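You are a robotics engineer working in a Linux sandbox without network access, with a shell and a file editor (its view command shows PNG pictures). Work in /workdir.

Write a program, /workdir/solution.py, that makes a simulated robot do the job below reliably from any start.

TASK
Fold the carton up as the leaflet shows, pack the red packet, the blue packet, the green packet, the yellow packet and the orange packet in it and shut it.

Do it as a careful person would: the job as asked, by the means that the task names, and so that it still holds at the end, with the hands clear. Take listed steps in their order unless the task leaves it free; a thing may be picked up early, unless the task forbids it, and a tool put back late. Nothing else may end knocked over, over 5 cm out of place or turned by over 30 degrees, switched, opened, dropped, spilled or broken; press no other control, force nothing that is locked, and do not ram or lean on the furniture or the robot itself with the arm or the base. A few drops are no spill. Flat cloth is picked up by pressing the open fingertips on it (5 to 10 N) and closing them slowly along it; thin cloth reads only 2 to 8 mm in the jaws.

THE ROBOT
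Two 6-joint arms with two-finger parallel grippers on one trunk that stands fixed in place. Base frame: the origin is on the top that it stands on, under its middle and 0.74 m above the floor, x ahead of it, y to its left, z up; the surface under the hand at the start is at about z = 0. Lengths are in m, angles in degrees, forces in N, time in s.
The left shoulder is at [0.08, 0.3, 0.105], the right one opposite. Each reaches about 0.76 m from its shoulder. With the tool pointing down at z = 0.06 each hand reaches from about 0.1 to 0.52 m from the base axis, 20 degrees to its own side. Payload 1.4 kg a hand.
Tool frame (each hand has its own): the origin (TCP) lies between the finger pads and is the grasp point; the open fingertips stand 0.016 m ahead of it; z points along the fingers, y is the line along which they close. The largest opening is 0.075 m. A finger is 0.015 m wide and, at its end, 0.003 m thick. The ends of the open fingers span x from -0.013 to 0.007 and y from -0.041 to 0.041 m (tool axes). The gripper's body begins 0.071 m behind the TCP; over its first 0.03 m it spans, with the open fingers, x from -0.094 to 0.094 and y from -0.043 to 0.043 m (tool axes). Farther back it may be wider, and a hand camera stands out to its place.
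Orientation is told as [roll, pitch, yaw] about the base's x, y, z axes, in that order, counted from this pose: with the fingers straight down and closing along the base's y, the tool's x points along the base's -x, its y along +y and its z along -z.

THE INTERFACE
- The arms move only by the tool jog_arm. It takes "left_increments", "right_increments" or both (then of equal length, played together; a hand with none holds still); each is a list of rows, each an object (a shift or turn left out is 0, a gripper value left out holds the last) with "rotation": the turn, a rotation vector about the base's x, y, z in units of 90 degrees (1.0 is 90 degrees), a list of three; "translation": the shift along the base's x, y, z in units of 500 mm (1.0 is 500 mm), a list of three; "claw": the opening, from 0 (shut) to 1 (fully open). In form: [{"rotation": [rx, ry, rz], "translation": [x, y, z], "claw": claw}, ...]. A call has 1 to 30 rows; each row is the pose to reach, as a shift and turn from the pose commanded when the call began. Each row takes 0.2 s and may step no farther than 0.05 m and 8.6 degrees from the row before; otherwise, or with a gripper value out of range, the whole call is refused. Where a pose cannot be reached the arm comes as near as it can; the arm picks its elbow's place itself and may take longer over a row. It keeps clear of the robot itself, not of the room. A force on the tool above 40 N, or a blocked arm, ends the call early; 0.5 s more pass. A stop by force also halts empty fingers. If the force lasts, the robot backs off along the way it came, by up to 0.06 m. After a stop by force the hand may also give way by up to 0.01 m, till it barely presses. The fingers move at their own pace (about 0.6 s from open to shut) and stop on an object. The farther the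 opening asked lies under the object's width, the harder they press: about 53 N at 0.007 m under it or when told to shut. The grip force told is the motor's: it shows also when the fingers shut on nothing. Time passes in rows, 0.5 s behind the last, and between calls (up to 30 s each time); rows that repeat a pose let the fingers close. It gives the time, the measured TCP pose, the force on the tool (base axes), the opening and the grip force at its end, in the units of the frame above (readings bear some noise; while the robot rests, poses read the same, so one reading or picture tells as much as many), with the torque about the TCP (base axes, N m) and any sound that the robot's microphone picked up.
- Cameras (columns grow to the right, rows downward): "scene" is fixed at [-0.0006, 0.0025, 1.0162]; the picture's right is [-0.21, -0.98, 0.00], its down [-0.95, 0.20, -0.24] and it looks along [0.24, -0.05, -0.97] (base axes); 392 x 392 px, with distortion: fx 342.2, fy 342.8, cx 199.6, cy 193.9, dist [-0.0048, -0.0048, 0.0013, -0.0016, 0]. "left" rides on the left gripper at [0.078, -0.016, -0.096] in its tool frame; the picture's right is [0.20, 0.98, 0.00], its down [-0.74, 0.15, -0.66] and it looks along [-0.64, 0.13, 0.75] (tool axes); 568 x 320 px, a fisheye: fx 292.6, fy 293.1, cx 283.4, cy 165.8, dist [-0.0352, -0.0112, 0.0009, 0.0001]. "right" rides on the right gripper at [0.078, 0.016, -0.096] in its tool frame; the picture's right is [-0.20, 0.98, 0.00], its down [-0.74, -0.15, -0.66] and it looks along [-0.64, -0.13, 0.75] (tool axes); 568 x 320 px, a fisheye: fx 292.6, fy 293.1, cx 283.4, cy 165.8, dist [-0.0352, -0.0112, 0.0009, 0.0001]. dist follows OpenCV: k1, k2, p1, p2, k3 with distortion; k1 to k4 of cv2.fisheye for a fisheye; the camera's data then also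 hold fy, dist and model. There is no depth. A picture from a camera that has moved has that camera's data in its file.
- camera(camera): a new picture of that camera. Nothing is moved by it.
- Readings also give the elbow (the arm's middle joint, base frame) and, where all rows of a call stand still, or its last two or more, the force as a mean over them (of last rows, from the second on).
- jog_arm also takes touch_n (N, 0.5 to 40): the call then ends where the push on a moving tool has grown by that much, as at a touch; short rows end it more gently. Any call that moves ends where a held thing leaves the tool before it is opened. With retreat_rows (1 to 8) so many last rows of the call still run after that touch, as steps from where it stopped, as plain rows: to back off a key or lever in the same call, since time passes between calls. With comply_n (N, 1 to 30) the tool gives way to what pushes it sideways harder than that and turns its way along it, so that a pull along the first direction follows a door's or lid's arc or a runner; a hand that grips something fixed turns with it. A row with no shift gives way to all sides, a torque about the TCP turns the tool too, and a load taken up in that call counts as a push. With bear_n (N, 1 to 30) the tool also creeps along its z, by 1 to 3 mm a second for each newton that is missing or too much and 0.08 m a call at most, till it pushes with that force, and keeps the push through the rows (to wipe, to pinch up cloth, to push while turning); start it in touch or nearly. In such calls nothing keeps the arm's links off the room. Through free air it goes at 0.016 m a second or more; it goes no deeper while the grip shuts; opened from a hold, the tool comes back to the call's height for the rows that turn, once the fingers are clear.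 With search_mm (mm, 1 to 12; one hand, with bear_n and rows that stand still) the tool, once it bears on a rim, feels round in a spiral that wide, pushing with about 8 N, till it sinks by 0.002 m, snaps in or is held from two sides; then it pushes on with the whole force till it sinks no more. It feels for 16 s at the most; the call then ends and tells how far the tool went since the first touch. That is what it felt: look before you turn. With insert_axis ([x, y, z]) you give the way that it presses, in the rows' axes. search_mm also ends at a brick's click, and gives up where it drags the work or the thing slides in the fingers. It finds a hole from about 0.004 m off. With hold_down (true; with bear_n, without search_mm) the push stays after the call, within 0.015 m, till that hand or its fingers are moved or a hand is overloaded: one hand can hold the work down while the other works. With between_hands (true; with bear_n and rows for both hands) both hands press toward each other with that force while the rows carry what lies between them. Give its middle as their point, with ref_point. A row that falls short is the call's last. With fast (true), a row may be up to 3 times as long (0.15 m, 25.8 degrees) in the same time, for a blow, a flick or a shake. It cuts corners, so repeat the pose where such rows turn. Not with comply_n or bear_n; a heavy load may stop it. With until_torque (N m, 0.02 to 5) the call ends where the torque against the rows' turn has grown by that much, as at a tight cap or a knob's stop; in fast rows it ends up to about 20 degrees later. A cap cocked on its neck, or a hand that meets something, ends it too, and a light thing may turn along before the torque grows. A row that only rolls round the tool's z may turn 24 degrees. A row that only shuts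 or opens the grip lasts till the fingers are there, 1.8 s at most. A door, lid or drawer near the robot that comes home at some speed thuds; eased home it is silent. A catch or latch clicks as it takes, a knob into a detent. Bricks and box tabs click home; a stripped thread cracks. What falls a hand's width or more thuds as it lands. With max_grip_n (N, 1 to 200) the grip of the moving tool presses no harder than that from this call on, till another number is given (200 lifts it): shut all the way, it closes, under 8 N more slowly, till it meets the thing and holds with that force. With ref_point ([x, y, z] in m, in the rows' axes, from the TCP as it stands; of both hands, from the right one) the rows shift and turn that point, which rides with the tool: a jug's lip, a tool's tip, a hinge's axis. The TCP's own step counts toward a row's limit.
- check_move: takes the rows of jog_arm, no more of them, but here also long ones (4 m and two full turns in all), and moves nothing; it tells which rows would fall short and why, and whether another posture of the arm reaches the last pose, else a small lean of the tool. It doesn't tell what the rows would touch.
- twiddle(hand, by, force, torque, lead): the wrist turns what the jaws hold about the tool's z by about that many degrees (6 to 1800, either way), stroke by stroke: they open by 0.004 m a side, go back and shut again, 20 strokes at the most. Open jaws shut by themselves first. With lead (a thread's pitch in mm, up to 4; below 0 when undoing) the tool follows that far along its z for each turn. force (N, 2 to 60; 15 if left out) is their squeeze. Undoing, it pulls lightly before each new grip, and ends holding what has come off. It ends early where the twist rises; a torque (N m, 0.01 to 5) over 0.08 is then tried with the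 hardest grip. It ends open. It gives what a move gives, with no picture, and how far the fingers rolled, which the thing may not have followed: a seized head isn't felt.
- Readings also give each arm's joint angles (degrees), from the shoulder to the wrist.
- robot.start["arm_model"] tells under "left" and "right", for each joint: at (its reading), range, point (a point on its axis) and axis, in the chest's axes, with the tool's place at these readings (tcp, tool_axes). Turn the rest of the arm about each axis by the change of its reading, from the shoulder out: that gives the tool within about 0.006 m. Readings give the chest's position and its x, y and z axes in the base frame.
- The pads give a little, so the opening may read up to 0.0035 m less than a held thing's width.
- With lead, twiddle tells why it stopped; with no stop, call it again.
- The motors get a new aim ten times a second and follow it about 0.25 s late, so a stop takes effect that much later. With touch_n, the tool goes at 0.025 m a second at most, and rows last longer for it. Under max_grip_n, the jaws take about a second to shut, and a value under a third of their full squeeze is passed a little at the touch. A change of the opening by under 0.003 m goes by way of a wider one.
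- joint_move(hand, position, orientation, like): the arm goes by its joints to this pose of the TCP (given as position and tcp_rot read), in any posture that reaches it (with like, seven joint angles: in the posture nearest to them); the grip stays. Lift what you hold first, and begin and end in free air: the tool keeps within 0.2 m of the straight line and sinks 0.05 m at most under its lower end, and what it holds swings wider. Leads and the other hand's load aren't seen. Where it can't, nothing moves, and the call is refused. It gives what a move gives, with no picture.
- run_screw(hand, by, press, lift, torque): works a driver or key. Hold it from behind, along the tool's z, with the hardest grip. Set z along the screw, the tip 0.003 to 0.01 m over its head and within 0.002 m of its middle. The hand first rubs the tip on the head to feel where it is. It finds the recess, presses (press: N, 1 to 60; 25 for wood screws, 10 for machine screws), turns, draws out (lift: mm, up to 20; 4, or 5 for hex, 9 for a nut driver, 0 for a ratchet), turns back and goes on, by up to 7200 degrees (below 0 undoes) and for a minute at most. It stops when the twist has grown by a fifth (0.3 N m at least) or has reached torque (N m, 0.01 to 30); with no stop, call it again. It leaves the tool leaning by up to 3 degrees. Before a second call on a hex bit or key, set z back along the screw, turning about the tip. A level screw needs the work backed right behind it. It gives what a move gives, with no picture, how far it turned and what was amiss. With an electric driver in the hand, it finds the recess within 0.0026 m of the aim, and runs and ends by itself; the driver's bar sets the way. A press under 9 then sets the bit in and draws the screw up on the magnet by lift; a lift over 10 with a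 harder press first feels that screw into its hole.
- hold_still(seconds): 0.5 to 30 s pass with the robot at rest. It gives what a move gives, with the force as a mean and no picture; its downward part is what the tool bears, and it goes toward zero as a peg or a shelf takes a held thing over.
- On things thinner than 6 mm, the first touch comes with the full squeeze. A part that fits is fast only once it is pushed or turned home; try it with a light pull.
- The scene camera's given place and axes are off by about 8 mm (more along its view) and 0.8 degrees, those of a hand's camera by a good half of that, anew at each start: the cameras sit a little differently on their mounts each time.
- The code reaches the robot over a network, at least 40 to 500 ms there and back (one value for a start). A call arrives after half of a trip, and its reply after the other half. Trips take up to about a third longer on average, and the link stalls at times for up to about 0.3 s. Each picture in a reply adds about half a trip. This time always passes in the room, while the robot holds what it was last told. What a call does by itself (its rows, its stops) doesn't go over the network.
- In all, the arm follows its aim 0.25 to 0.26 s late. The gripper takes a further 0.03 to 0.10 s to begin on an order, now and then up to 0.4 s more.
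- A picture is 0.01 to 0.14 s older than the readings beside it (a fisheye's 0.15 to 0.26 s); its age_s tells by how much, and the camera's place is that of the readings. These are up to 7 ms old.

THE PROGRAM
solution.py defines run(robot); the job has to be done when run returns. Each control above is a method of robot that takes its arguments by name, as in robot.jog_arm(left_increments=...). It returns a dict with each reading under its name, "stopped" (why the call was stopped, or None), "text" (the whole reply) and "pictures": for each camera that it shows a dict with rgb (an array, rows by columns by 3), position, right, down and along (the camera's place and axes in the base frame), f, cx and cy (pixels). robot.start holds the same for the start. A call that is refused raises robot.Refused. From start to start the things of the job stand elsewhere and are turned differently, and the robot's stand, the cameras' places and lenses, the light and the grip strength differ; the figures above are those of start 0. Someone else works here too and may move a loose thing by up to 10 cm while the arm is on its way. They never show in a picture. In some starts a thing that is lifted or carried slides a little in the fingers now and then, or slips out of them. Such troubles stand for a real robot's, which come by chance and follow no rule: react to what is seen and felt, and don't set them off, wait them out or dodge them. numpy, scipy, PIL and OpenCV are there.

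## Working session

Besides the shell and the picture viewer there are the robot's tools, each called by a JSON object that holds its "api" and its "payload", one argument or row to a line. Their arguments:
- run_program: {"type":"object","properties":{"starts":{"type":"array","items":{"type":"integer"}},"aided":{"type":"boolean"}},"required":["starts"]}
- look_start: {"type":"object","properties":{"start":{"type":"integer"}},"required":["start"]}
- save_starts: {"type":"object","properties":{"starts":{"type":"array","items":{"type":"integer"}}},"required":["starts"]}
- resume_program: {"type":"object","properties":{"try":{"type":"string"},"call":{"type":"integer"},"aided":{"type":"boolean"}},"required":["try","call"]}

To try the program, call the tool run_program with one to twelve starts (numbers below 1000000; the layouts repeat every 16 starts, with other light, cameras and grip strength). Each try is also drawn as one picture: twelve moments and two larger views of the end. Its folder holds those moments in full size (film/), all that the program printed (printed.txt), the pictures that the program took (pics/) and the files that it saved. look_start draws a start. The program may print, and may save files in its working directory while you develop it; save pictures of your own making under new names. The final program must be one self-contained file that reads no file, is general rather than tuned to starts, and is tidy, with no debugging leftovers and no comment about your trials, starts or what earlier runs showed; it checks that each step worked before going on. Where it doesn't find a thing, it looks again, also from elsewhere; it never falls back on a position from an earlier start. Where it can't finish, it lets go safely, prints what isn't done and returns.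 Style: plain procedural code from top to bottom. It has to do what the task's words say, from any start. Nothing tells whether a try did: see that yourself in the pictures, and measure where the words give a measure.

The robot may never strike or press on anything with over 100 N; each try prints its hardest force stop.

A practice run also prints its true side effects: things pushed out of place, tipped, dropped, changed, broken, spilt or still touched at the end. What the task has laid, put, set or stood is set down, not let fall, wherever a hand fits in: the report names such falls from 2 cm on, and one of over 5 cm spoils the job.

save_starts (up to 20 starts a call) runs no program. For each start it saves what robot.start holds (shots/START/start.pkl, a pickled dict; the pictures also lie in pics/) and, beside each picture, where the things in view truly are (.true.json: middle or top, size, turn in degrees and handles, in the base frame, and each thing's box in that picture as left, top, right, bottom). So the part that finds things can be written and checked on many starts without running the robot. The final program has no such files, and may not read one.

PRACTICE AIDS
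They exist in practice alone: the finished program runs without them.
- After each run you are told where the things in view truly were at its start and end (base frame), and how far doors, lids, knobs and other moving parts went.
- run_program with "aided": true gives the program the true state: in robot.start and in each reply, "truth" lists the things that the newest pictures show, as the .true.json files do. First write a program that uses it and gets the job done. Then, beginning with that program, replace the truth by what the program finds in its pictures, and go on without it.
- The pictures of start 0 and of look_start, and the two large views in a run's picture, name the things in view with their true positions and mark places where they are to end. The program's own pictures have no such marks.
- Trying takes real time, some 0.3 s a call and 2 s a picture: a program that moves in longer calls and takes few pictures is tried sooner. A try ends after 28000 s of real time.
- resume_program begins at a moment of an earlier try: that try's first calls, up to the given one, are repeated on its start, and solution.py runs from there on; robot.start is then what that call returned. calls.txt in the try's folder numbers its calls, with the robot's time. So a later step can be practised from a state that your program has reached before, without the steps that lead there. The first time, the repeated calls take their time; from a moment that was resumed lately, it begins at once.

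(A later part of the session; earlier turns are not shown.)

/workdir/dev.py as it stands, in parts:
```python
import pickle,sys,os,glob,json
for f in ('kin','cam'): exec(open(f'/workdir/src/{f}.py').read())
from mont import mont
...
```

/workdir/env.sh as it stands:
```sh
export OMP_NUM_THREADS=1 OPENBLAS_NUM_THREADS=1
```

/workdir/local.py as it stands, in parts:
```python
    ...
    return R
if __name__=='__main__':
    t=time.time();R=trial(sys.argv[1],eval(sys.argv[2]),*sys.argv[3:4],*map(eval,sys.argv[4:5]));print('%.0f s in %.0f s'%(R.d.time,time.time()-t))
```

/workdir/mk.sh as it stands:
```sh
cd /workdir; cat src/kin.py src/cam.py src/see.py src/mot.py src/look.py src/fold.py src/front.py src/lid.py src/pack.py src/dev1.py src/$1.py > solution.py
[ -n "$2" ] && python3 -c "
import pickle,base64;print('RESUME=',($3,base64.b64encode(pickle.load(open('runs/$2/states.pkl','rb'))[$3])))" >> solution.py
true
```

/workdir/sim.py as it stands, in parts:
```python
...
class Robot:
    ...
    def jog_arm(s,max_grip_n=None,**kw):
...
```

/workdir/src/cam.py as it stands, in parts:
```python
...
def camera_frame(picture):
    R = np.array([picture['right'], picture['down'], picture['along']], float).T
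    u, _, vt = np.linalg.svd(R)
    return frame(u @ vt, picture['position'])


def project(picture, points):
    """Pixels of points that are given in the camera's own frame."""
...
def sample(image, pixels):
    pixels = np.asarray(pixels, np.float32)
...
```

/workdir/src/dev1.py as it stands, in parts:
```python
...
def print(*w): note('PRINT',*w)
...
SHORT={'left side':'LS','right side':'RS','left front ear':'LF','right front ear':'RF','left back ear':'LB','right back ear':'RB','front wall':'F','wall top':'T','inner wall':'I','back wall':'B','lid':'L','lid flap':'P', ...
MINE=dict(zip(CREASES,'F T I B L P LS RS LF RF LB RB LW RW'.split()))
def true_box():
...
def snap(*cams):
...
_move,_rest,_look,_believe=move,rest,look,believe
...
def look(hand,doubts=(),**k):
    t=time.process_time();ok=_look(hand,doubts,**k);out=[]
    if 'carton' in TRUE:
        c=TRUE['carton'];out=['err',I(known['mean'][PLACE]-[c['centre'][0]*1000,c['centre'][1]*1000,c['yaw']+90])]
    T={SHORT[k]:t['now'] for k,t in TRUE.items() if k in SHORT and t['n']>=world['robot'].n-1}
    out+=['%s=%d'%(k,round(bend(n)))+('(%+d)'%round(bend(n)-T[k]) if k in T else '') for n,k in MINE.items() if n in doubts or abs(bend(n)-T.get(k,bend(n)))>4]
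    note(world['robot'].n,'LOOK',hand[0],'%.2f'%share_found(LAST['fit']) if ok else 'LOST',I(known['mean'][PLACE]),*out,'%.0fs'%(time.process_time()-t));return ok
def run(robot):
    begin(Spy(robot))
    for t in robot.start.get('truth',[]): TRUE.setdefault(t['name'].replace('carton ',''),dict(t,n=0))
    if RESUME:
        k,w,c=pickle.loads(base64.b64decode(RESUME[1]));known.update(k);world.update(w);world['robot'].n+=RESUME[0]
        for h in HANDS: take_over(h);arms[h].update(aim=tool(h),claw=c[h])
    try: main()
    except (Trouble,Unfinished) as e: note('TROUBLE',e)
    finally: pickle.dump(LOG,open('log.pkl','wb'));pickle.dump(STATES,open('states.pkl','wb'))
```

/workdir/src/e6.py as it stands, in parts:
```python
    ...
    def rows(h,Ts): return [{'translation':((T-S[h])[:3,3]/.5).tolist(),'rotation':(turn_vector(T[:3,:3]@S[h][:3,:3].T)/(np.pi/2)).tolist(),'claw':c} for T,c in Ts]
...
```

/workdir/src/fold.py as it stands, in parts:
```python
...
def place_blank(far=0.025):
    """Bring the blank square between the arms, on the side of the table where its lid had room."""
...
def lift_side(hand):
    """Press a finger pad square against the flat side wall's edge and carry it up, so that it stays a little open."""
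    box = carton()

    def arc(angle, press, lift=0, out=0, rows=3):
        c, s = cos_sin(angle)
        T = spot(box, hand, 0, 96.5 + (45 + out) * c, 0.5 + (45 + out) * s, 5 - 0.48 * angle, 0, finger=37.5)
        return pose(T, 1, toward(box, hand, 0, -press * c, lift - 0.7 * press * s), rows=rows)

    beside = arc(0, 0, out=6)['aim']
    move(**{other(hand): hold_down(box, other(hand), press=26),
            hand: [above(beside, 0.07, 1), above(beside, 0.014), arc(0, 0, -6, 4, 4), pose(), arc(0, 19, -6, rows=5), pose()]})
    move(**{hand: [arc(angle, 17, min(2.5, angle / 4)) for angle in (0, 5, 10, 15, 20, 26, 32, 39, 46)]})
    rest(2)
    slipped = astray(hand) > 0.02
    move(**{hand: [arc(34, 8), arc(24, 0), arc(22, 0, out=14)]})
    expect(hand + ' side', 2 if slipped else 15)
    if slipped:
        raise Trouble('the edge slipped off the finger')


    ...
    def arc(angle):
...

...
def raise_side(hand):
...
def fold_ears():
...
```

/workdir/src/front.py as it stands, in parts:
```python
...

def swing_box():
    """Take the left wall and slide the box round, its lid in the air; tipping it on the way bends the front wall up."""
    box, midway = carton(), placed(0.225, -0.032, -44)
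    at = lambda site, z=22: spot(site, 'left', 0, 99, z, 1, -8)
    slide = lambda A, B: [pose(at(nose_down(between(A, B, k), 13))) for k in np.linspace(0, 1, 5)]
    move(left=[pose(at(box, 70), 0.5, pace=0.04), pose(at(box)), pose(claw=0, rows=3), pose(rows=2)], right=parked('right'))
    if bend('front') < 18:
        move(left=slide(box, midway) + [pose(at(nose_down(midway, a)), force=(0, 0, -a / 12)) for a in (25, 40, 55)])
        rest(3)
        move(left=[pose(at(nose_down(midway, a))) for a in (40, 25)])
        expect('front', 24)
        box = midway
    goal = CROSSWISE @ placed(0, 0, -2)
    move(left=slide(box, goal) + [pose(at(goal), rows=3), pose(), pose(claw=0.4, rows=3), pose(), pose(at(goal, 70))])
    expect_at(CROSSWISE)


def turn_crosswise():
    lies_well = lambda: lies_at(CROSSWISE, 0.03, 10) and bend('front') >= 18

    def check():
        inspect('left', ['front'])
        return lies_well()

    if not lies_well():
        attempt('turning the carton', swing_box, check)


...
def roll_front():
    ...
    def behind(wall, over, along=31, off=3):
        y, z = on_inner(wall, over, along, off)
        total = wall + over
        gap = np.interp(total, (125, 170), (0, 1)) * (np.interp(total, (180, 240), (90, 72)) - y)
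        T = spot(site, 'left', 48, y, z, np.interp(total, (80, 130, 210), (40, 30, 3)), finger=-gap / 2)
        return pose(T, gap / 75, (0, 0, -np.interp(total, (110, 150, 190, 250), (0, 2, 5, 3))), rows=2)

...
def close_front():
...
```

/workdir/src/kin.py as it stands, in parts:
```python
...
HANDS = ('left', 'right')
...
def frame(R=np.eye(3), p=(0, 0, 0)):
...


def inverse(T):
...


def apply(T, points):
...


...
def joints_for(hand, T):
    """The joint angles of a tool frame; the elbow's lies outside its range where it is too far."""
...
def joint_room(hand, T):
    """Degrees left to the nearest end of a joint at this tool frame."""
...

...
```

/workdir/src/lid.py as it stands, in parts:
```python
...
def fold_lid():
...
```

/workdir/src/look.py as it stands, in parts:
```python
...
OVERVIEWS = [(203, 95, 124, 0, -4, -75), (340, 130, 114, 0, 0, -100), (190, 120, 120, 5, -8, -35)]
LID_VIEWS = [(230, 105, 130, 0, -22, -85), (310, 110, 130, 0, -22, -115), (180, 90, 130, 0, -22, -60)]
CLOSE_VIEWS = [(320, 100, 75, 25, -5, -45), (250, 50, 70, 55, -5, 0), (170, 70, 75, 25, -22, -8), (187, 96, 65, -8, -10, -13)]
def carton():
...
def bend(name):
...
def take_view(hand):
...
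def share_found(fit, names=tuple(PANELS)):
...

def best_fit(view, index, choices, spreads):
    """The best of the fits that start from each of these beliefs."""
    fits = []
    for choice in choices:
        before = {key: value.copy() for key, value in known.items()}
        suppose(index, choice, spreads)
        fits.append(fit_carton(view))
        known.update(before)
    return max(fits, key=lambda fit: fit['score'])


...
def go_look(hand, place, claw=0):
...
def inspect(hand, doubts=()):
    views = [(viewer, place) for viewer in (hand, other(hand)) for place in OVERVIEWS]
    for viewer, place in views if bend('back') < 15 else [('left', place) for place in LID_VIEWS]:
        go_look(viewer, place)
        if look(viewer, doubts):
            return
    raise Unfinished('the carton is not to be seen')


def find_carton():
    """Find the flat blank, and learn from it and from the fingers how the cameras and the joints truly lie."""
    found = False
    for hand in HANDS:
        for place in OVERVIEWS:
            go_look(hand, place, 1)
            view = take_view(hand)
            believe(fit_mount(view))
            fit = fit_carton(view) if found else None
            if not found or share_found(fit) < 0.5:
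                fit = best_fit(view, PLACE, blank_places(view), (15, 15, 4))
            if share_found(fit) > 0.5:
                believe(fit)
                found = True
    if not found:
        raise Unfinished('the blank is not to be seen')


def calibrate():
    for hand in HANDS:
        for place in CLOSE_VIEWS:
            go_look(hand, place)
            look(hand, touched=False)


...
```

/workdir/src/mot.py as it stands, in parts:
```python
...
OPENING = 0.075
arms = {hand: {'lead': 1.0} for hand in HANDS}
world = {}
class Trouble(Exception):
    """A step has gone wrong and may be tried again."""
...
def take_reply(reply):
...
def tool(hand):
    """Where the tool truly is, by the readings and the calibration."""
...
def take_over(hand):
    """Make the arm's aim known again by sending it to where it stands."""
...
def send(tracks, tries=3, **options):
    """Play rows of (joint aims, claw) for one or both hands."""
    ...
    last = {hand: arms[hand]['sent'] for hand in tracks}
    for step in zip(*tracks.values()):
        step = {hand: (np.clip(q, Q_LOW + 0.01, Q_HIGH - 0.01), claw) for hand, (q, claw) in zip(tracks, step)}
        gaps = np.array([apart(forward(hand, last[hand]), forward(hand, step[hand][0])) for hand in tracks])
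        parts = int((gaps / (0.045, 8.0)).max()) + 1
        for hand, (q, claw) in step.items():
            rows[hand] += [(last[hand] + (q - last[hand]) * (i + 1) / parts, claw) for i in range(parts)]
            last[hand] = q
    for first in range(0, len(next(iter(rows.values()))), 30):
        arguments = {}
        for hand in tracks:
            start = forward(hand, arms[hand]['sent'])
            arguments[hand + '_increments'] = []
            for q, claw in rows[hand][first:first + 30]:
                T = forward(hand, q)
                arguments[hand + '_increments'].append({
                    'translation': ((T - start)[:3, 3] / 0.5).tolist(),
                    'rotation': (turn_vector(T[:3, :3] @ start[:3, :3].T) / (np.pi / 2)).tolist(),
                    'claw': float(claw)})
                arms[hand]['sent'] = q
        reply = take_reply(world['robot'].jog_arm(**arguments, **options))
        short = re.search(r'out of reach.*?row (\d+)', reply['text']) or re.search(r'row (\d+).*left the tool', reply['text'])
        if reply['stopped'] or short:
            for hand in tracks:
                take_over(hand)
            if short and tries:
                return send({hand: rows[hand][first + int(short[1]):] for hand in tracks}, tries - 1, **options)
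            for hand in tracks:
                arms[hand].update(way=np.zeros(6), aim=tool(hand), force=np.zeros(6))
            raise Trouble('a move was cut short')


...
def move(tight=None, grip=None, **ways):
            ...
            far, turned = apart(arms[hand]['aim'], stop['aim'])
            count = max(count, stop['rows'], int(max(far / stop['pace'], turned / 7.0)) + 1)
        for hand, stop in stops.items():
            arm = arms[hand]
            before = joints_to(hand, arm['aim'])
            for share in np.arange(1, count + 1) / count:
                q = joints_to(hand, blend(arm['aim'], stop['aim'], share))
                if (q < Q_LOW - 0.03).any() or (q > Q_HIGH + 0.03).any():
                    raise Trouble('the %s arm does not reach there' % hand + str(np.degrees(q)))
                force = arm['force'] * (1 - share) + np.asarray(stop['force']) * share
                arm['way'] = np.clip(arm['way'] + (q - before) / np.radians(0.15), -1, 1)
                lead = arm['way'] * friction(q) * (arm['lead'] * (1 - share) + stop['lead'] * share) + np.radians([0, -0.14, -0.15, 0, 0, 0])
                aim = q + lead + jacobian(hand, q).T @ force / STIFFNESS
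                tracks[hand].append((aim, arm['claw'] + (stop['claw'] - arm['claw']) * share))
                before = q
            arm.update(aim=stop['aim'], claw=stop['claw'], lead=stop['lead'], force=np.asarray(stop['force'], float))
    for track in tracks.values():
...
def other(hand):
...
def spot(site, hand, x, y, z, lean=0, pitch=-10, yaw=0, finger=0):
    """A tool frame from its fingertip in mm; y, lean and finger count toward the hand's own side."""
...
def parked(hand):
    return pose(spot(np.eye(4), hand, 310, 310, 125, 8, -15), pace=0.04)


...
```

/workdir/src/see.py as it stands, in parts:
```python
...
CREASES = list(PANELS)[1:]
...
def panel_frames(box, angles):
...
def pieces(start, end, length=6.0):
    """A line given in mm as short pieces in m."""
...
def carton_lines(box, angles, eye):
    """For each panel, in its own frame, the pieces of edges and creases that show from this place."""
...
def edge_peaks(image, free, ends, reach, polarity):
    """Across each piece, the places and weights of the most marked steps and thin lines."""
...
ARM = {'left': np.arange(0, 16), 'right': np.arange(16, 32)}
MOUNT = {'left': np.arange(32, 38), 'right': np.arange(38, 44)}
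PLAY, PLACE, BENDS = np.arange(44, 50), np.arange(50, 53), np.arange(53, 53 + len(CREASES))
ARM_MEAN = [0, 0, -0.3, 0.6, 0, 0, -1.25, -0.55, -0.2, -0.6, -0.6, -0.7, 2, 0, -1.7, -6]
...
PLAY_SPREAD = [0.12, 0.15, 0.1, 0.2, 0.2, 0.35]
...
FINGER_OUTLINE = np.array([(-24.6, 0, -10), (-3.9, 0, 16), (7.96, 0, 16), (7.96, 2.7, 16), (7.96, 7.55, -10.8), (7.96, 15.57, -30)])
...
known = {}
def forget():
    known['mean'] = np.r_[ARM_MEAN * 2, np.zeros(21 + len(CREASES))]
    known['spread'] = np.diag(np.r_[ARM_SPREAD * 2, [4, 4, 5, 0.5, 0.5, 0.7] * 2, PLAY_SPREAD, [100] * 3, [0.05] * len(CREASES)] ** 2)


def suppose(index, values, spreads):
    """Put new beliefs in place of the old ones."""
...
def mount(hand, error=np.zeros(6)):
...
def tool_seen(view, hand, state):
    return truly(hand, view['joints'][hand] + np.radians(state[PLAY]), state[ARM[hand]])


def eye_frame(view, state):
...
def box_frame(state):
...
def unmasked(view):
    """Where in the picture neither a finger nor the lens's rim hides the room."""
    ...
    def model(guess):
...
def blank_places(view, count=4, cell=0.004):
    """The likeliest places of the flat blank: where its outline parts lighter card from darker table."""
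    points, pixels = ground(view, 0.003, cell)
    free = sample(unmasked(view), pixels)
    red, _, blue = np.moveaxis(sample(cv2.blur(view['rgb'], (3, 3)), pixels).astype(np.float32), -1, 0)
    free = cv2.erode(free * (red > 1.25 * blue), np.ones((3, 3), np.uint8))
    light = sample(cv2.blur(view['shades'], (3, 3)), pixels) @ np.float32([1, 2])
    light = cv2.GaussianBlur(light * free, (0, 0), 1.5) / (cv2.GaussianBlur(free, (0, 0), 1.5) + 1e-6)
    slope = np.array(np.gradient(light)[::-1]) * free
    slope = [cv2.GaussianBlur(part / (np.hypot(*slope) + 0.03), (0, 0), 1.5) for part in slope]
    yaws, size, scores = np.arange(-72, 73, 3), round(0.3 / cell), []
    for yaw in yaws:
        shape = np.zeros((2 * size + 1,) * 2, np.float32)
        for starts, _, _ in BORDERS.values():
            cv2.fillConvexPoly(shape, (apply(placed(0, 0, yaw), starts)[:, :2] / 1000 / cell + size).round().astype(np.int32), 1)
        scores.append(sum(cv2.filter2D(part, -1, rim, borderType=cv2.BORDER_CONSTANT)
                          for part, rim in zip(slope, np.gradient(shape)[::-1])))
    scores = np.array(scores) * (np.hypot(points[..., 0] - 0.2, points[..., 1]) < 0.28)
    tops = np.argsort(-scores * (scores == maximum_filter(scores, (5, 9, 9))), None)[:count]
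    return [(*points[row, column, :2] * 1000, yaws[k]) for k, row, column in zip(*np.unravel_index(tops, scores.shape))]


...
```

```bash
cd /workdir && cp -r src old/src_054 && . ./env.sh && python3 - <<'E'
import re
def sub(f,a,b):
    s=open('src/'+f).read();assert s.count(a)==1,(f,a,s.count(a));open('src/'+f,'w').write(s.replace(a,b))
open('ed.py','w').write('''def sub(f,a,b):
    s=open('/workdir/src/'+f).read();assert s.count(a)==1,(f,a,s.count(a));open('/workdir/src/'+f,'w').write(s.replace(a,b))
def fun(f,text):
    """replace (or append) the top-level functions given in text"""
    import re
    s=open('/workdir/src/'+f).read()
    for part in re.split(r'\\n\\n\\n(?=def )',text.strip('\\n')):
        name=re.match(r'def (\\w+)',part)[1]
        m=re.search(r'^def %s\\(.*?(?=\\n\\n\\n|\\n*\\Z)'%name,s,re.S|re.M)
        s=s[:m.start()]+part+s[m.end():] if m else s.rstrip('\\n')+'\\n\\n\\n'+part+'\\n'
    open('/workdir/src/'+f,'w').write(s)
''')
from ed import *
sub('mot.py',"""                    'claw': float(claw)})
                arms[hand]['sent'] = q
        reply = take_reply(world['robot'].jog_arm(**arguments, **options))
        short = re.search(r'out of reach.*?row (\\d+)', reply['text']) or re.search(r'row (\\d+).*left the tool', reply['text'])
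        if reply['stopped'] or short:
            for hand in tracks:
                take_over(hand)
            if short and tries:
                return send({hand: rows[hand][first + int(short[1]):] for hand in tracks}, tries - 1, **options)
            for hand in tracks:
                arms[hand].update(way=np.zeros(6), aim=tool(hand), force=np.zeros(6))
            raise Trouble('a move was cut short')""",
"""                    'claw': float(np.clip(claw, 0, 1))})
                arms[hand]['sent'] = q
        try:
            reply = take_reply(world['robot'].jog_arm(**arguments, **options))
        except world['robot'].Refused as refusal:
            reply = dict(stopped=str(refusal), text='')
        short = re.search(r'out of reach.*?row (\\d+)', reply['text']) or re.search(r'row (\\d+).*left the tool', reply['text'])
        if reply['stopped'] or short:
            idle = {hand: [(arms[hand]['sent'], arms[hand]['claw'])] * count for hand in HANDS}
            for hand in HANDS:
                take_over(hand)
            if short and tries:
                done = min(first + int(short[1]), count - 1)
                return send({hand: rows.get(hand, idle[hand])[done:] for hand in HANDS}, tries - 1, **options)
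            for hand in HANDS:
                arms[hand].update(way=np.zeros(6), aim=tool(hand), force=np.zeros(6))
            raise Trouble(reply['stopped'] or 'a pose was out of reach')""")
sub('mot.py',"    for first in range(0, len(next(iter(rows.values()))), 30):","    count = max(map(len, rows.values()))\n    for first in range(0, count, 30):")
sub('mot.py',"raise Trouble('the %s arm does not reach there' % hand + str(np.degrees(q)))","raise Trouble(f'the {hand} arm does not reach {np.degrees(q).round()}')")
sub('see.py',"""PLAY, PLACE, BENDS = np.arange(44, 50), np.arange(50, 53), np.arange(53, 53 + len(CREASES))""",
"""PLAY = {'left': np.arange(44, 50), 'right': np.arange(50, 56)}
PLACE, BENDS = np.arange(56, 59), np.arange(59, 59 + len(CREASES))""")
sub('see.py',"np.zeros(21 + len","np.zeros(27 + len")
sub('see.py',"PLAY_SPREAD, [100]","PLAY_SPREAD * 2, [100]")
sub('see.py',"np.radians(state[PLAY])","np.radians(state[PLAY[hand]])")
fun('see.py','''
def fit_lines(views, model, mean, spread, polarity=0):
    """The state near its mean whose lines lie best on the pictures' edges, with its spread and the pieces' hits.

    model(view, state) gives the visible pieces' names and a function that tells, for nearby states, their ends in the camera's frame.
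    """
    root = np.linalg.cholesky(spread)
    unit, luck = np.eye(len(mean)), np.random.default_rng(0)
    best = np.zeros(len(mean))
    for scatter, tries in ((1.0, 60), (0.3, 20), (0.05, 1)):
        state, parts = mean + root @ best, []
        for view in views:
            names, lines = model(view, state)
            ends = project(view, lines(state))
            shifts = np.stack([project(view, lines(state + 0.001 * column)).mean(1) for column in root.T], 2)
            shifts = (shifts - ends.mean(1)[..., None]) / 0.001
            reach = int(np.clip(2.5 * scatter * np.percentile(np.linalg.norm(shifts, axis=(1, 2)), 97), 6, 70))
            across, places, weights, clear = edge_peaks(view['shades'], view['free'], ends, reach, polarity)
            parts.append([part[clear] for part in (names, ends, (shifts * across[..., None]).sum(1), places, weights)])
        names, ends, J, places, weights = map(np.concatenate, zip(*parts))
        worth = np.clip(np.linalg.norm(ends[:, 1] - ends[:, 0], axis=1) / 5, 0.2, 1.3)
        places = places + (J @ best)[:, None]
        guesses = best + scatter * luck.normal(size=(tries, len(mean))) * np.linspace(0, 1.4, tries)[:, None]
        for loose in (0.3, 0.25, 0.2, 0.15, 0.1, 0.07, 0.05, 0.03, 0.02, 0, 0, 0):
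            variance = 1.2 ** 2 + (J * J).sum(1) * loose ** 2 * scatter
            near = weights * np.exp(-0.5 * (places - (guesses @ J.T)[..., None]) ** 2 / variance[:, None])
            total = near.sum(2)
            pull = worth * total / (total + 0.25) / (5 * variance)
            sureness = (J.T * pull[:, None]) @ J + unit
            aims = (near * places).sum(2) / (total + 1e-12)
            guesses = np.linalg.solve(sureness, ((pull * aims) @ J)[..., None])[..., 0]
        hits = near.max(2) * worth
        k = np.argmax(hits.sum(1) - 0.7 * (guesses ** 2).sum(1))
        best = guesses[k]
    return dict(mean=mean + root @ best, spread=root @ np.linalg.solve(sureness[k], root.T), hits=hits[k], worth=worth,
                score=hits[k].sum() - 0.2 * worth.sum() - 0.7 * best @ best, names=names, ends=[part[1] for part in parts])


def prepare(hand, picture, joints, widths):
    """A picture with what is needed to read it."""
    logs = np.log(picture['rgb'].astype(np.float32) + 10)
    shades = logs @ np.array([[0.25, 0.5, 0.25], [-0.9, 0.6, 0.3]], np.float32).T
    joints = {**joints, hand: joints_for(hand, camera_frame(picture) @ inverse(mount(hand)))}
    view = dict(picture, hand=hand, joints=joints, widths=widths, shades=shades)
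    return dict(view, free=unmasked(view))


def fit_mount(view):
    """Learn from the outline of the open fingers how the camera sits on the hand."""
    hand = view['hand']
    outline = FINGER_OUTLINE + (0, OPENING * 500, 0)
    lines = np.vstack([pieces(a, b, 2.5) for way in (outline, outline[::-1] * (1, -1, 1)) for a, b in zip(way, way[1:])])
    red = view['rgb'][..., [0, 0]].astype(np.float32) / 400
    ends = lambda state: apply(inverse(mount(hand, state[MOUNT[hand]])), lines)
    return fit_lines([dict(view, shades=red, free=np.ones(red.shape[:2], np.float32))],
                     lambda *_: (np.full(len(lines), 'finger'), ends), known['mean'], known['spread'], polarity=-1)


def carton_model(view, guess):
    lines = carton_lines(box_frame(guess), guess[BENDS], eye_frame(view, guess)[:3, 3])

    def ends(state):
        frames = panel_frames(inverse(eye_frame(view, state)) @ box_frame(state), state[BENDS])
        return np.vstack([apply(frames[name], line) for name, line in lines.items()])

    return np.array([name for name, line in lines.items() for _ in line]), ends


def fit_carton(views):
    return fit_lines(views, carton_model, known['mean'], known['spread'])


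def believe(fit):
    known.update(mean=fit['mean'].copy(), spread=(fit['spread'] + fit['spread'].T) / 2)
    for hand in HANDS:
        suppose(PLAY[hand], 0, PLAY_SPREAD)
''')
sub('see.py',"sample(unmasked(view), pixels)","sample(view['free'], pixels)")
s=open('src/look.py').read()
s=s.replace("def best_fit(view,","def best_fit(views,").replace("fits.append(fit_carton(view))","fits.append(fit_carton(views))").replace("fit_carton(view) if found","fit_carton([view]) if found").replace("best_fit(view, PLACE, blank_places","best_fit([view], PLACE, blank_places").replace("look(hand, touched=False)","look([hand], touched=False)").replace("if look(viewer, doubts)","if look([viewer, other(viewer)], doubts)")
open('src/look.py','w').write(s)
fun('look.py','''
def look(hands, doubts=(), touched=True):
    """Bring the beliefs in line with new pictures, trying other angles for creases in doubt. Tells whether they fit."""
    views = [take_view(hand) for hand in hands]
    loose = np.r_[PLACE, BENDS, ARM[hands[0]][12:15]]
    drift = np.r_[5, 5, 2, np.where(known['mean'][BENDS] > 8, 2, 0.2)] * (1 if touched else 0.05)
    known['spread'][loose, loose] += np.r_[drift, [0.4] * 3] ** 2
    fit = fit_carton(views)
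    if share_found(fit) < 0.42:
        around = [(x, y, 0) for x in range(-90, 91, 45) for y in range(-90, 91, 45)]
        fit = best_fit(views, PLACE, known['mean'][PLACE] + around, (18, 18, 9))
        if share_found(fit) < 0.36:
            return False
        suppose(PLACE, fit['mean'][PLACE], (4, 4, 2))
        fit = fit_carton(views)
    for name in doubts:
        if share_found(fit, [name]) < 0.5:
            index = [BENDS[CREASES.index(name)]]
            rival = best_fit(views, index, range(-20, 121, 20), 8)
            if rival['score'] > fit['score'] + 3:
                fit = rival
                suppose(index, fit['mean'][index], 4)
    believe(fit)
    return True
''')
sub('dev1.py',"'LOOK',hand[0],","'LOOK',hand[0][0],")
sub('dev1.py',"known.update(k);world","k=k if len(k['mean'])>70 else dict(mean=np.insert(k['mean'],[50]*6,0),spread=np.insert(np.insert(k['spread'],[50]*6,0,0),[50]*6,0,1));_believe(k);world")
sub('dev1.py',"I(known['mean'][PLACE]-[c['centre'][0]*1000,c['centre'][1]*1000,c['yaw']+90])","I(known['mean'][PLACE]-[c['centre'][0]*1000,c['centre'][1]*1000,(c['yaw']+270)%360-180])")
sub('fold.py',"5 - 0.48 * angle","5 - 0.3 * angle")
sub('fold.py',"[arc(angle, 17, min(2.5, angle / 4)) for angle in (0, 5, 10, 15, 20, 26, 32, 39, 46)]","[arc(angle, 19, min(2.5, angle / 4), rows=6 if angle > 10 else 3) for angle in (0, 5, 10, 15, 20, 25, 30, 35, 40, 46)]")
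E
cat > t31.py <<'E'
# far viewing poses: joint room and how much of the carton shows
from dev import *
for f in ('mot','look'): exec(open(f'src/{f}.py').read())
pic=pickle.load(open('runs/054_start1/log.pkl','rb'))[0][1]
def state(box,**a):
    forget();known['mean'][PLACE]=box
    for n,k in zip(CREASES,'F T I B L P LS RS LF RF LB RB LW RW'.split()): known['mean'][BENDS[CREASES.index(n)]]=a.get(k,0)
E=dict(LS=86,RS=86,LF=88,RF=88,LB=88,RB=88)
STG=dict(sides=((178,0,0),dict(LS=86,RS=86)),swung=((230,-10,-90),dict(E,F=24)),lid=((270,20,-105),dict(E,F=89,T=80,I=99,B=44,P=60,LW=88,RW=88)))
def rate(h,place,claw=1):
    T=spot(np.eye(4),h,*place);C=T@mount(h);out=[]
    p=dict(pic,position=C[:3,3],right=C[:3,0],down=C[:3,1],along=C[:3,2])
    for k,(b,a) in STG.items():
        state(b,**a);v=prepare(h,p,{g:joints_for(g,parked(g)['aim']) for g in HANDS},{g:claw*.075 for g in HANDS})
        n,f=carton_model(v,known['mean']);e=project(v,f(known['mean']));ok=sample(v['free'],e.mean(1))>.99
        out.append('%s %.2f %d'%(k,ok.mean(),np.linalg.norm(e[ok,0]-e[ok,1],axis=1).sum()))
    print(h[0],place,claw,'room %d'%joint_room(h,T),np.degrees(joints_for(h,T)).round().astype(int),(C[:3,3]*1000).round().astype(int),*out)
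if __name__=='__main__':
  for p in eval(sys.argv[2]):
    for c in (0,1): rate(sys.argv[1],p,c)
E
python3 t31.py right "[(310,310,125,8,-15,0),(280,260,150,0,-25,-90),(260,250,150,0,-30,-80),(300,260,170,0,-30,-90),(200,240,160,0,-30,-70),(330,260,170,0,-30,-100)]"; python3 t31.py left "OVERVIEWS+LID_VIEWS+[(230,105,170,0,-30,-85),(200,120,160,0,-25,-60)]"
```

```text
r (310, 310, 125, 8, -15, 0) 0 room 21 [-8 -9 19 66 10 -6] [ 207 -306  215] sides 0.20 232 swung 0.27 437 lid 0.33 277
r (310, 310, 125, 8, -15, 0) 1 room 21 [-8 -9 19 66 10 -6] [ 207 -306  215] sides 0.20 232 swung 0.27 437 lid 0.33 277
r (280, 260, 150, 0, -25, -90) 0 room -11 [ -20   -2   17   99   49 -121] [ 264 -396  156] sides 0.87 1039 swung 0.76 924 lid 0.97 922
r (280, 260, 150, 0, -25, -90) 1 room -11 [ -20   -2   17   99   49 -121] [ 264 -396  156] sides 0.87 1039 swung 0.76 924 lid 0.96 921
r (260, 250, 150, 0, -30, -80) 0 room -7 [ -24  -11   27   95   55 -115] [ 220 -381  144] sides 0.73 865 swung 0.67 793 lid 0.83 705
r (260, 250, 150, 0, -30, -80) 1 room -7 [ -24  -11   27   95   55 -115] [ 220 -381  144] sides 0.73 865 swung 0.67 793 lid 0.83 708
r (300, 260, 170, 0, -30, -90) 0 room -18 [ -21    4    9  106   53 -125] [ 284 -396  164] sides 0.64 668 swung 0.61 705 lid 0.81 726
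r (300, 260, 170, 0, -30, -90) 1 room -18 [ -21    4    9  106   53 -125] [ 284 -396  164] sides 0.64 668 swung 0.61 705 lid 0.81 726
r (200, 240, 160, 0, -30, -70) 0 room -15 [ -33  -30   37  103   56 -114] [ 138 -362  154] sides 0.66 795 swung 0.72 915 lid 0.79 682
r (200, 240, 160, 0, -30, -70) 1 room -15 [ -33  -30   37  103   56 -114] [ 138 -362  154] sides 0.66 795 swung 0.72 915 lid 0.78 668
r (330, 260, 170, 0, -30, -100) 0 room -25 [ -17   17   -5  114   49 -134] [ 338 -397  164] sides 0.70 731 swung 0.63 721 lid 0.85 778
r (330, 260, 170, 0, -30, -100) 1 room -25 [ -17   17   -5  114   49 -134] [ 338 -397  164] sides 0.70 731 swung 0.63 721 lid 0.85 778
l (203, 95, 124, 0, -4, -75) 0 room 12 [-57   1  10  76  -1  18] [165 172 231] sides 0.73 1316 swung 0.72 1394 lid 0.69 1653
l (203, 95, 124, 0, -4, -75) 1 room 12 [-57   1  10  76  -1  18] [165 172 231] sides 0.78 1359 swung 0.69 1301 lid 0.66 1490
l (340, 130, 114, 0, 0, -100) 0 room 9 [-38  16  -5  79   0  62] [337 208 226] sides 0.83 1300 swung 0.68 1184 lid 0.57 1311
l (340, 130, 114, 0, 0, -100) 1 room 9 [-38  16  -5  79   0  62] [337 208 226] sides 0.71 1153 swung 0.75 1295 lid 0.57 1350
l (190, 120, 120, 5, -8, -35) 0 room 17 [-49 -10  21  71  -3 -14] [111 166 221] sides 0.64 1055 swung 0.81 1410 lid 0.75 1622
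l (190, 120, 120, 5, -8, -35) 1 room 17 [-49 -10  21  71  -3 -14] [111 166 221] sides 0.60 1002 swung 0.77 1411 lid 0.77 1694
l (230, 105, 130, 0, -22, -85) 0 room 23 [-45 -12  20  64 -14  38] [204 216 205] sides 0.77 1360 swung 0.77 1333 lid 0.75 1728
l (230, 105, 130, 0, -22, -85) 1 room 23 [-45 -12  20  64 -14  38] [204 216 205] sides 0.79 1375 swung 0.81 1370 lid 0.77 1729
l (310, 110, 130, 0, -22, -115) 0 room 9 [-33   7   1  79 -22  82] [343 219 205] sides 0.86 1270 swung 0.85 1369 lid 0.77 1766
l (310, 110, 130, 0, -22, -115) 1 room 9 [-33   7   1  79 -22  82] [343 219 205] sides 0.78 1209 swung 0.82 1348 lid 0.82 1835
l (180, 90, 130, 0, -22, -60) 0 room 27 [-60 -18  25  61   0   0] [109 180 205] sides 0.72 1130 swung 0.79 1388 lid 0.73 1603
l (180, 90, 130, 0, -22, -60) 1 room 27 [-60 -18  25  61   0   0] [109 180 205] sides 0.71 1098 swung 0.83 1417 lid 0.81 1691
l (230, 105, 170, 0, -30, -85) 0 room 20 [-41 -16  16  68 -20  40] [203 226 229] sides 0.62 869 swung 0.75 1091 lid 0.72 1462
l (230, 105, 170, 0, -30, -85) 1 room 20 [-41 -16  16  68 -20  40] [203 226 229] sides 0.63 880 swung 0.75 1095 lid 0.74 1488
l (200, 120, 160, 0, -25, -60) 0 room 21 [-51 -23  22  66  -4   8] [127 213 229] sides 0.71 1065 swung 0.84 1284 lid 0.83 1635
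l (200, 120, 160, 0, -25, -60) 1 room 21 [-51 -23  22  66  -4   8] [127 213 229] sides 0.71 1055 swung 0.83 1280 lid 0.84 1629
```

```bash
cd /workdir && . ./env.sh && sed -i 's/for c in (0,1): rate/for c in (0,): rate/' t31.py && python3 t31.py right "[(280,260,150,-15,-20,-90),(260,250,150,-12,-20,-80),(280,270,170,-20,-22,-85),(240,270,160,-18,-22,-75),(300,290,160,-20,-22,-85),(240,290,150,-18,-22,-70),(280,300,150,-18,-20,-80)]"; python3 t31.py left "[(200,120,160,0,-18,-60),(210,130,160,0,-18,-65),(210,140,150,0,-15,-65),(230,130,160,0,-18,-75),(200,150,160,-5,-18,-60)]"
```

```text
r (280, 260, 150, -15, -20, -90) 0 room 15 [  7 -26  26  72  18 -83] [ 244 -370  222] sides 0.90 1132 swung 0.72 1012 lid 0.48 453
r (260, 250, 150, -12, -20, -80) 0 room 15 [ 13 -28  27  72  14 -67] [ 209 -353  224] sides 0.92 1195 swung 0.77 1087 lid 0.60 491
r (280, 270, 170, -20, -22, -85) 0 room 16 [  4 -30  26  72  19 -82] [ 229 -379  235] sides 0.93 1134 swung 0.90 1171 lid 0.75 541
r (240, 270, 160, -18, -22, -75) 0 room 15 [  9 -39  31  73  13 -66] [ 173 -369  227] sides 0.92 1153 swung 0.90 1183 lid 0.72 547
r (300, 290, 160, -20, -22, -85) 0 room 18 [ -3 -26  26  70  21 -88] [ 249 -399  225] sides 0.91 1076 swung 0.92 1161 lid 0.78 614
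r (240, 290, 150, -18, -22, -70) 0 room 16 [  3 -40  34  72  14 -68] [ 165 -383  217] sides 0.88 1090 swung 0.93 1214 lid 0.75 544
r (280, 300, 150, -18, -20, -80) 0 room 17 [ -3 -29  29  70  18 -83] [ 221 -402  220] sides 0.86 1041 swung 0.94 1202 lid 0.74 483
l (200, 120, 160, 0, -18, -60) 0 room 16 [-52 -16  16  72  -3   8] [132 205 243] sides 0.72 1118 swung 0.85 1332 lid 0.78 1579
l (210, 130, 160, 0, -18, -65) 0 room 15 [-48 -16  16  73  -5  17] [150 221 243] sides 0.76 1174 swung 0.80 1268 lid 0.77 1559
l (210, 140, 150, 0, -15, -65) 0 room 14 [-47 -15  18  73  -5  18] [152 227 238] sides 0.79 1264 swung 0.79 1248 lid 0.75 1517
l (230, 130, 160, 0, -18, -75) 0 room 14 [-43 -12  13  74  -9  30] [186 230 243] sides 0.79 1250 swung 0.77 1222 lid 0.73 1515
l (200, 150, 160, -5, -18, -60) 0 room 15 [-51 -22  20  73   2  10] [126 231 241] sides 0.79 1209 swung 0.89 1305 lid 0.86 1607
```

```bash
cd /workdir && . ./env.sh && python3 - <<'E'
from ed import *
sub('mot.py',"310, 310, 125, 8, -15), pace","260, 285, 160, -18, -22, -75), pace")
sub('look.py',"LID_VIEWS = [(230, 105, 130, 0, -22, -85), (310, 110, 130, 0, -22, -115), (180, 90, 130, 0, -22, -60)]","FAR_VIEWS = [(200, 140, 155, -3, -17, -60), (310, 120, 135, 0, -22, -110), (230, 105, 130, 0, -22, -85)]")
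sub('look.py',"if bend('back') < 15 else [('left', place) for place in LID_VIEWS]","if carton()[1, 0] > -0.7 else [('left', place) for place in FAR_VIEWS]")
sub('front.py',"    if bend('front') < 18:\n","    if front_is_flat():\n")
sub('front.py',"and bend('front') >= 18","and not front_is_flat()")
sub('front.py',"def swing_box","def front_is_flat():\n    return bend('front') < 17 and bend('top') + bend('inner') < 18\n\n\ndef swing_box")
sub('front.py',"gap = np.interp(total, (125, 170), (0, 1)) * (np.interp(total, (180, 240), (90, 72)) - y)","gap = np.interp(total, (125, 170), (0, 1)) * max(0, np.interp(total, (180, 240), (90, 72)) - y)")
E
cat > src/e25.py <<'E'
_inspect=inspect
def inspect(hand,doubts=()):
    _inspect(hand,doubts)
    if doubts:
        v='left' if carton()[1,0]<-.7 else hand
        go_look(v,FAR_VIEWS[int(carton()[1,0]<-.7)]);snap(v)
def main():
    find_carton();place_blank(.012);calibrate();raise_side('left');raise_side('right');fold_ears();close_front();fold_lid()
E
MUTE='tip:base' python3 local.py "raise_side('left');raise_side('right');fold_ears()" "dict(lay=7,box=(.178,0,0),mu=.7,noise=.15,seed=1)" | grep -E "^ |PRINT|TROU| s in" | cut -c1-140| head -30; sh mk.sh e25
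```

```text
   ! 2 jog_arm NEAR 18 r_plate22 r_base11
   ! 3 jog_arm NEAR 18 r_plate22 r_base11
      l_tip:table 21 l_tip:LS 14
   ! 4 jog_arm PEAK 35 N
   ! 4 jog_arm NEAR 18 r_plate22 r_base11
   ! 5 jog_arm NEAR 18 r_plate22 r_base11
      l_tip:table 7 l_tip:LS 18
      l_tip:LS 15
   ! 7 jog_arm NEAR 18 r_plate22 r_base11
      l_tip:LS 15
   ! 8 jog_arm NEAR 18 r_plate22 r_base11
   ! 9 jog_arm NEAR 18 r_plate22 r_base11
      l_tip:LS 3
   ! 10 jog_arm NEAR 18 r_plate22 r_base11
      l_tip:LS 13
      l_tip:LS 14
   ! 12 jog_arm NEAR 18 r_plate22 r_base11
      l_tip:LS 14
   ! 14 jog_arm NEAR 20 l_plate22 l_base11
   ! 15 jog_arm NEAR 20 l_plate22 l_base11
      r_tip:table 25 r_tip:RS 14
   ! 16 jog_arm PEAK 34 N
   ! 16 jog_arm NEAR 20 l_plate22 l_base11
   ! 17 jog_arm PEAK 34 N
   ! 17 jog_arm NEAR 20 l_plate22 l_base11
      r_tip:table 8 r_tip:RS 19
      r_tip:RS 15
   ! 19 jog_arm NEAR 20 l_plate22 l_base11
      r_tip:RS 15
   ! 20 jog_arm NEAR 20 l_plate22 l_base11
```

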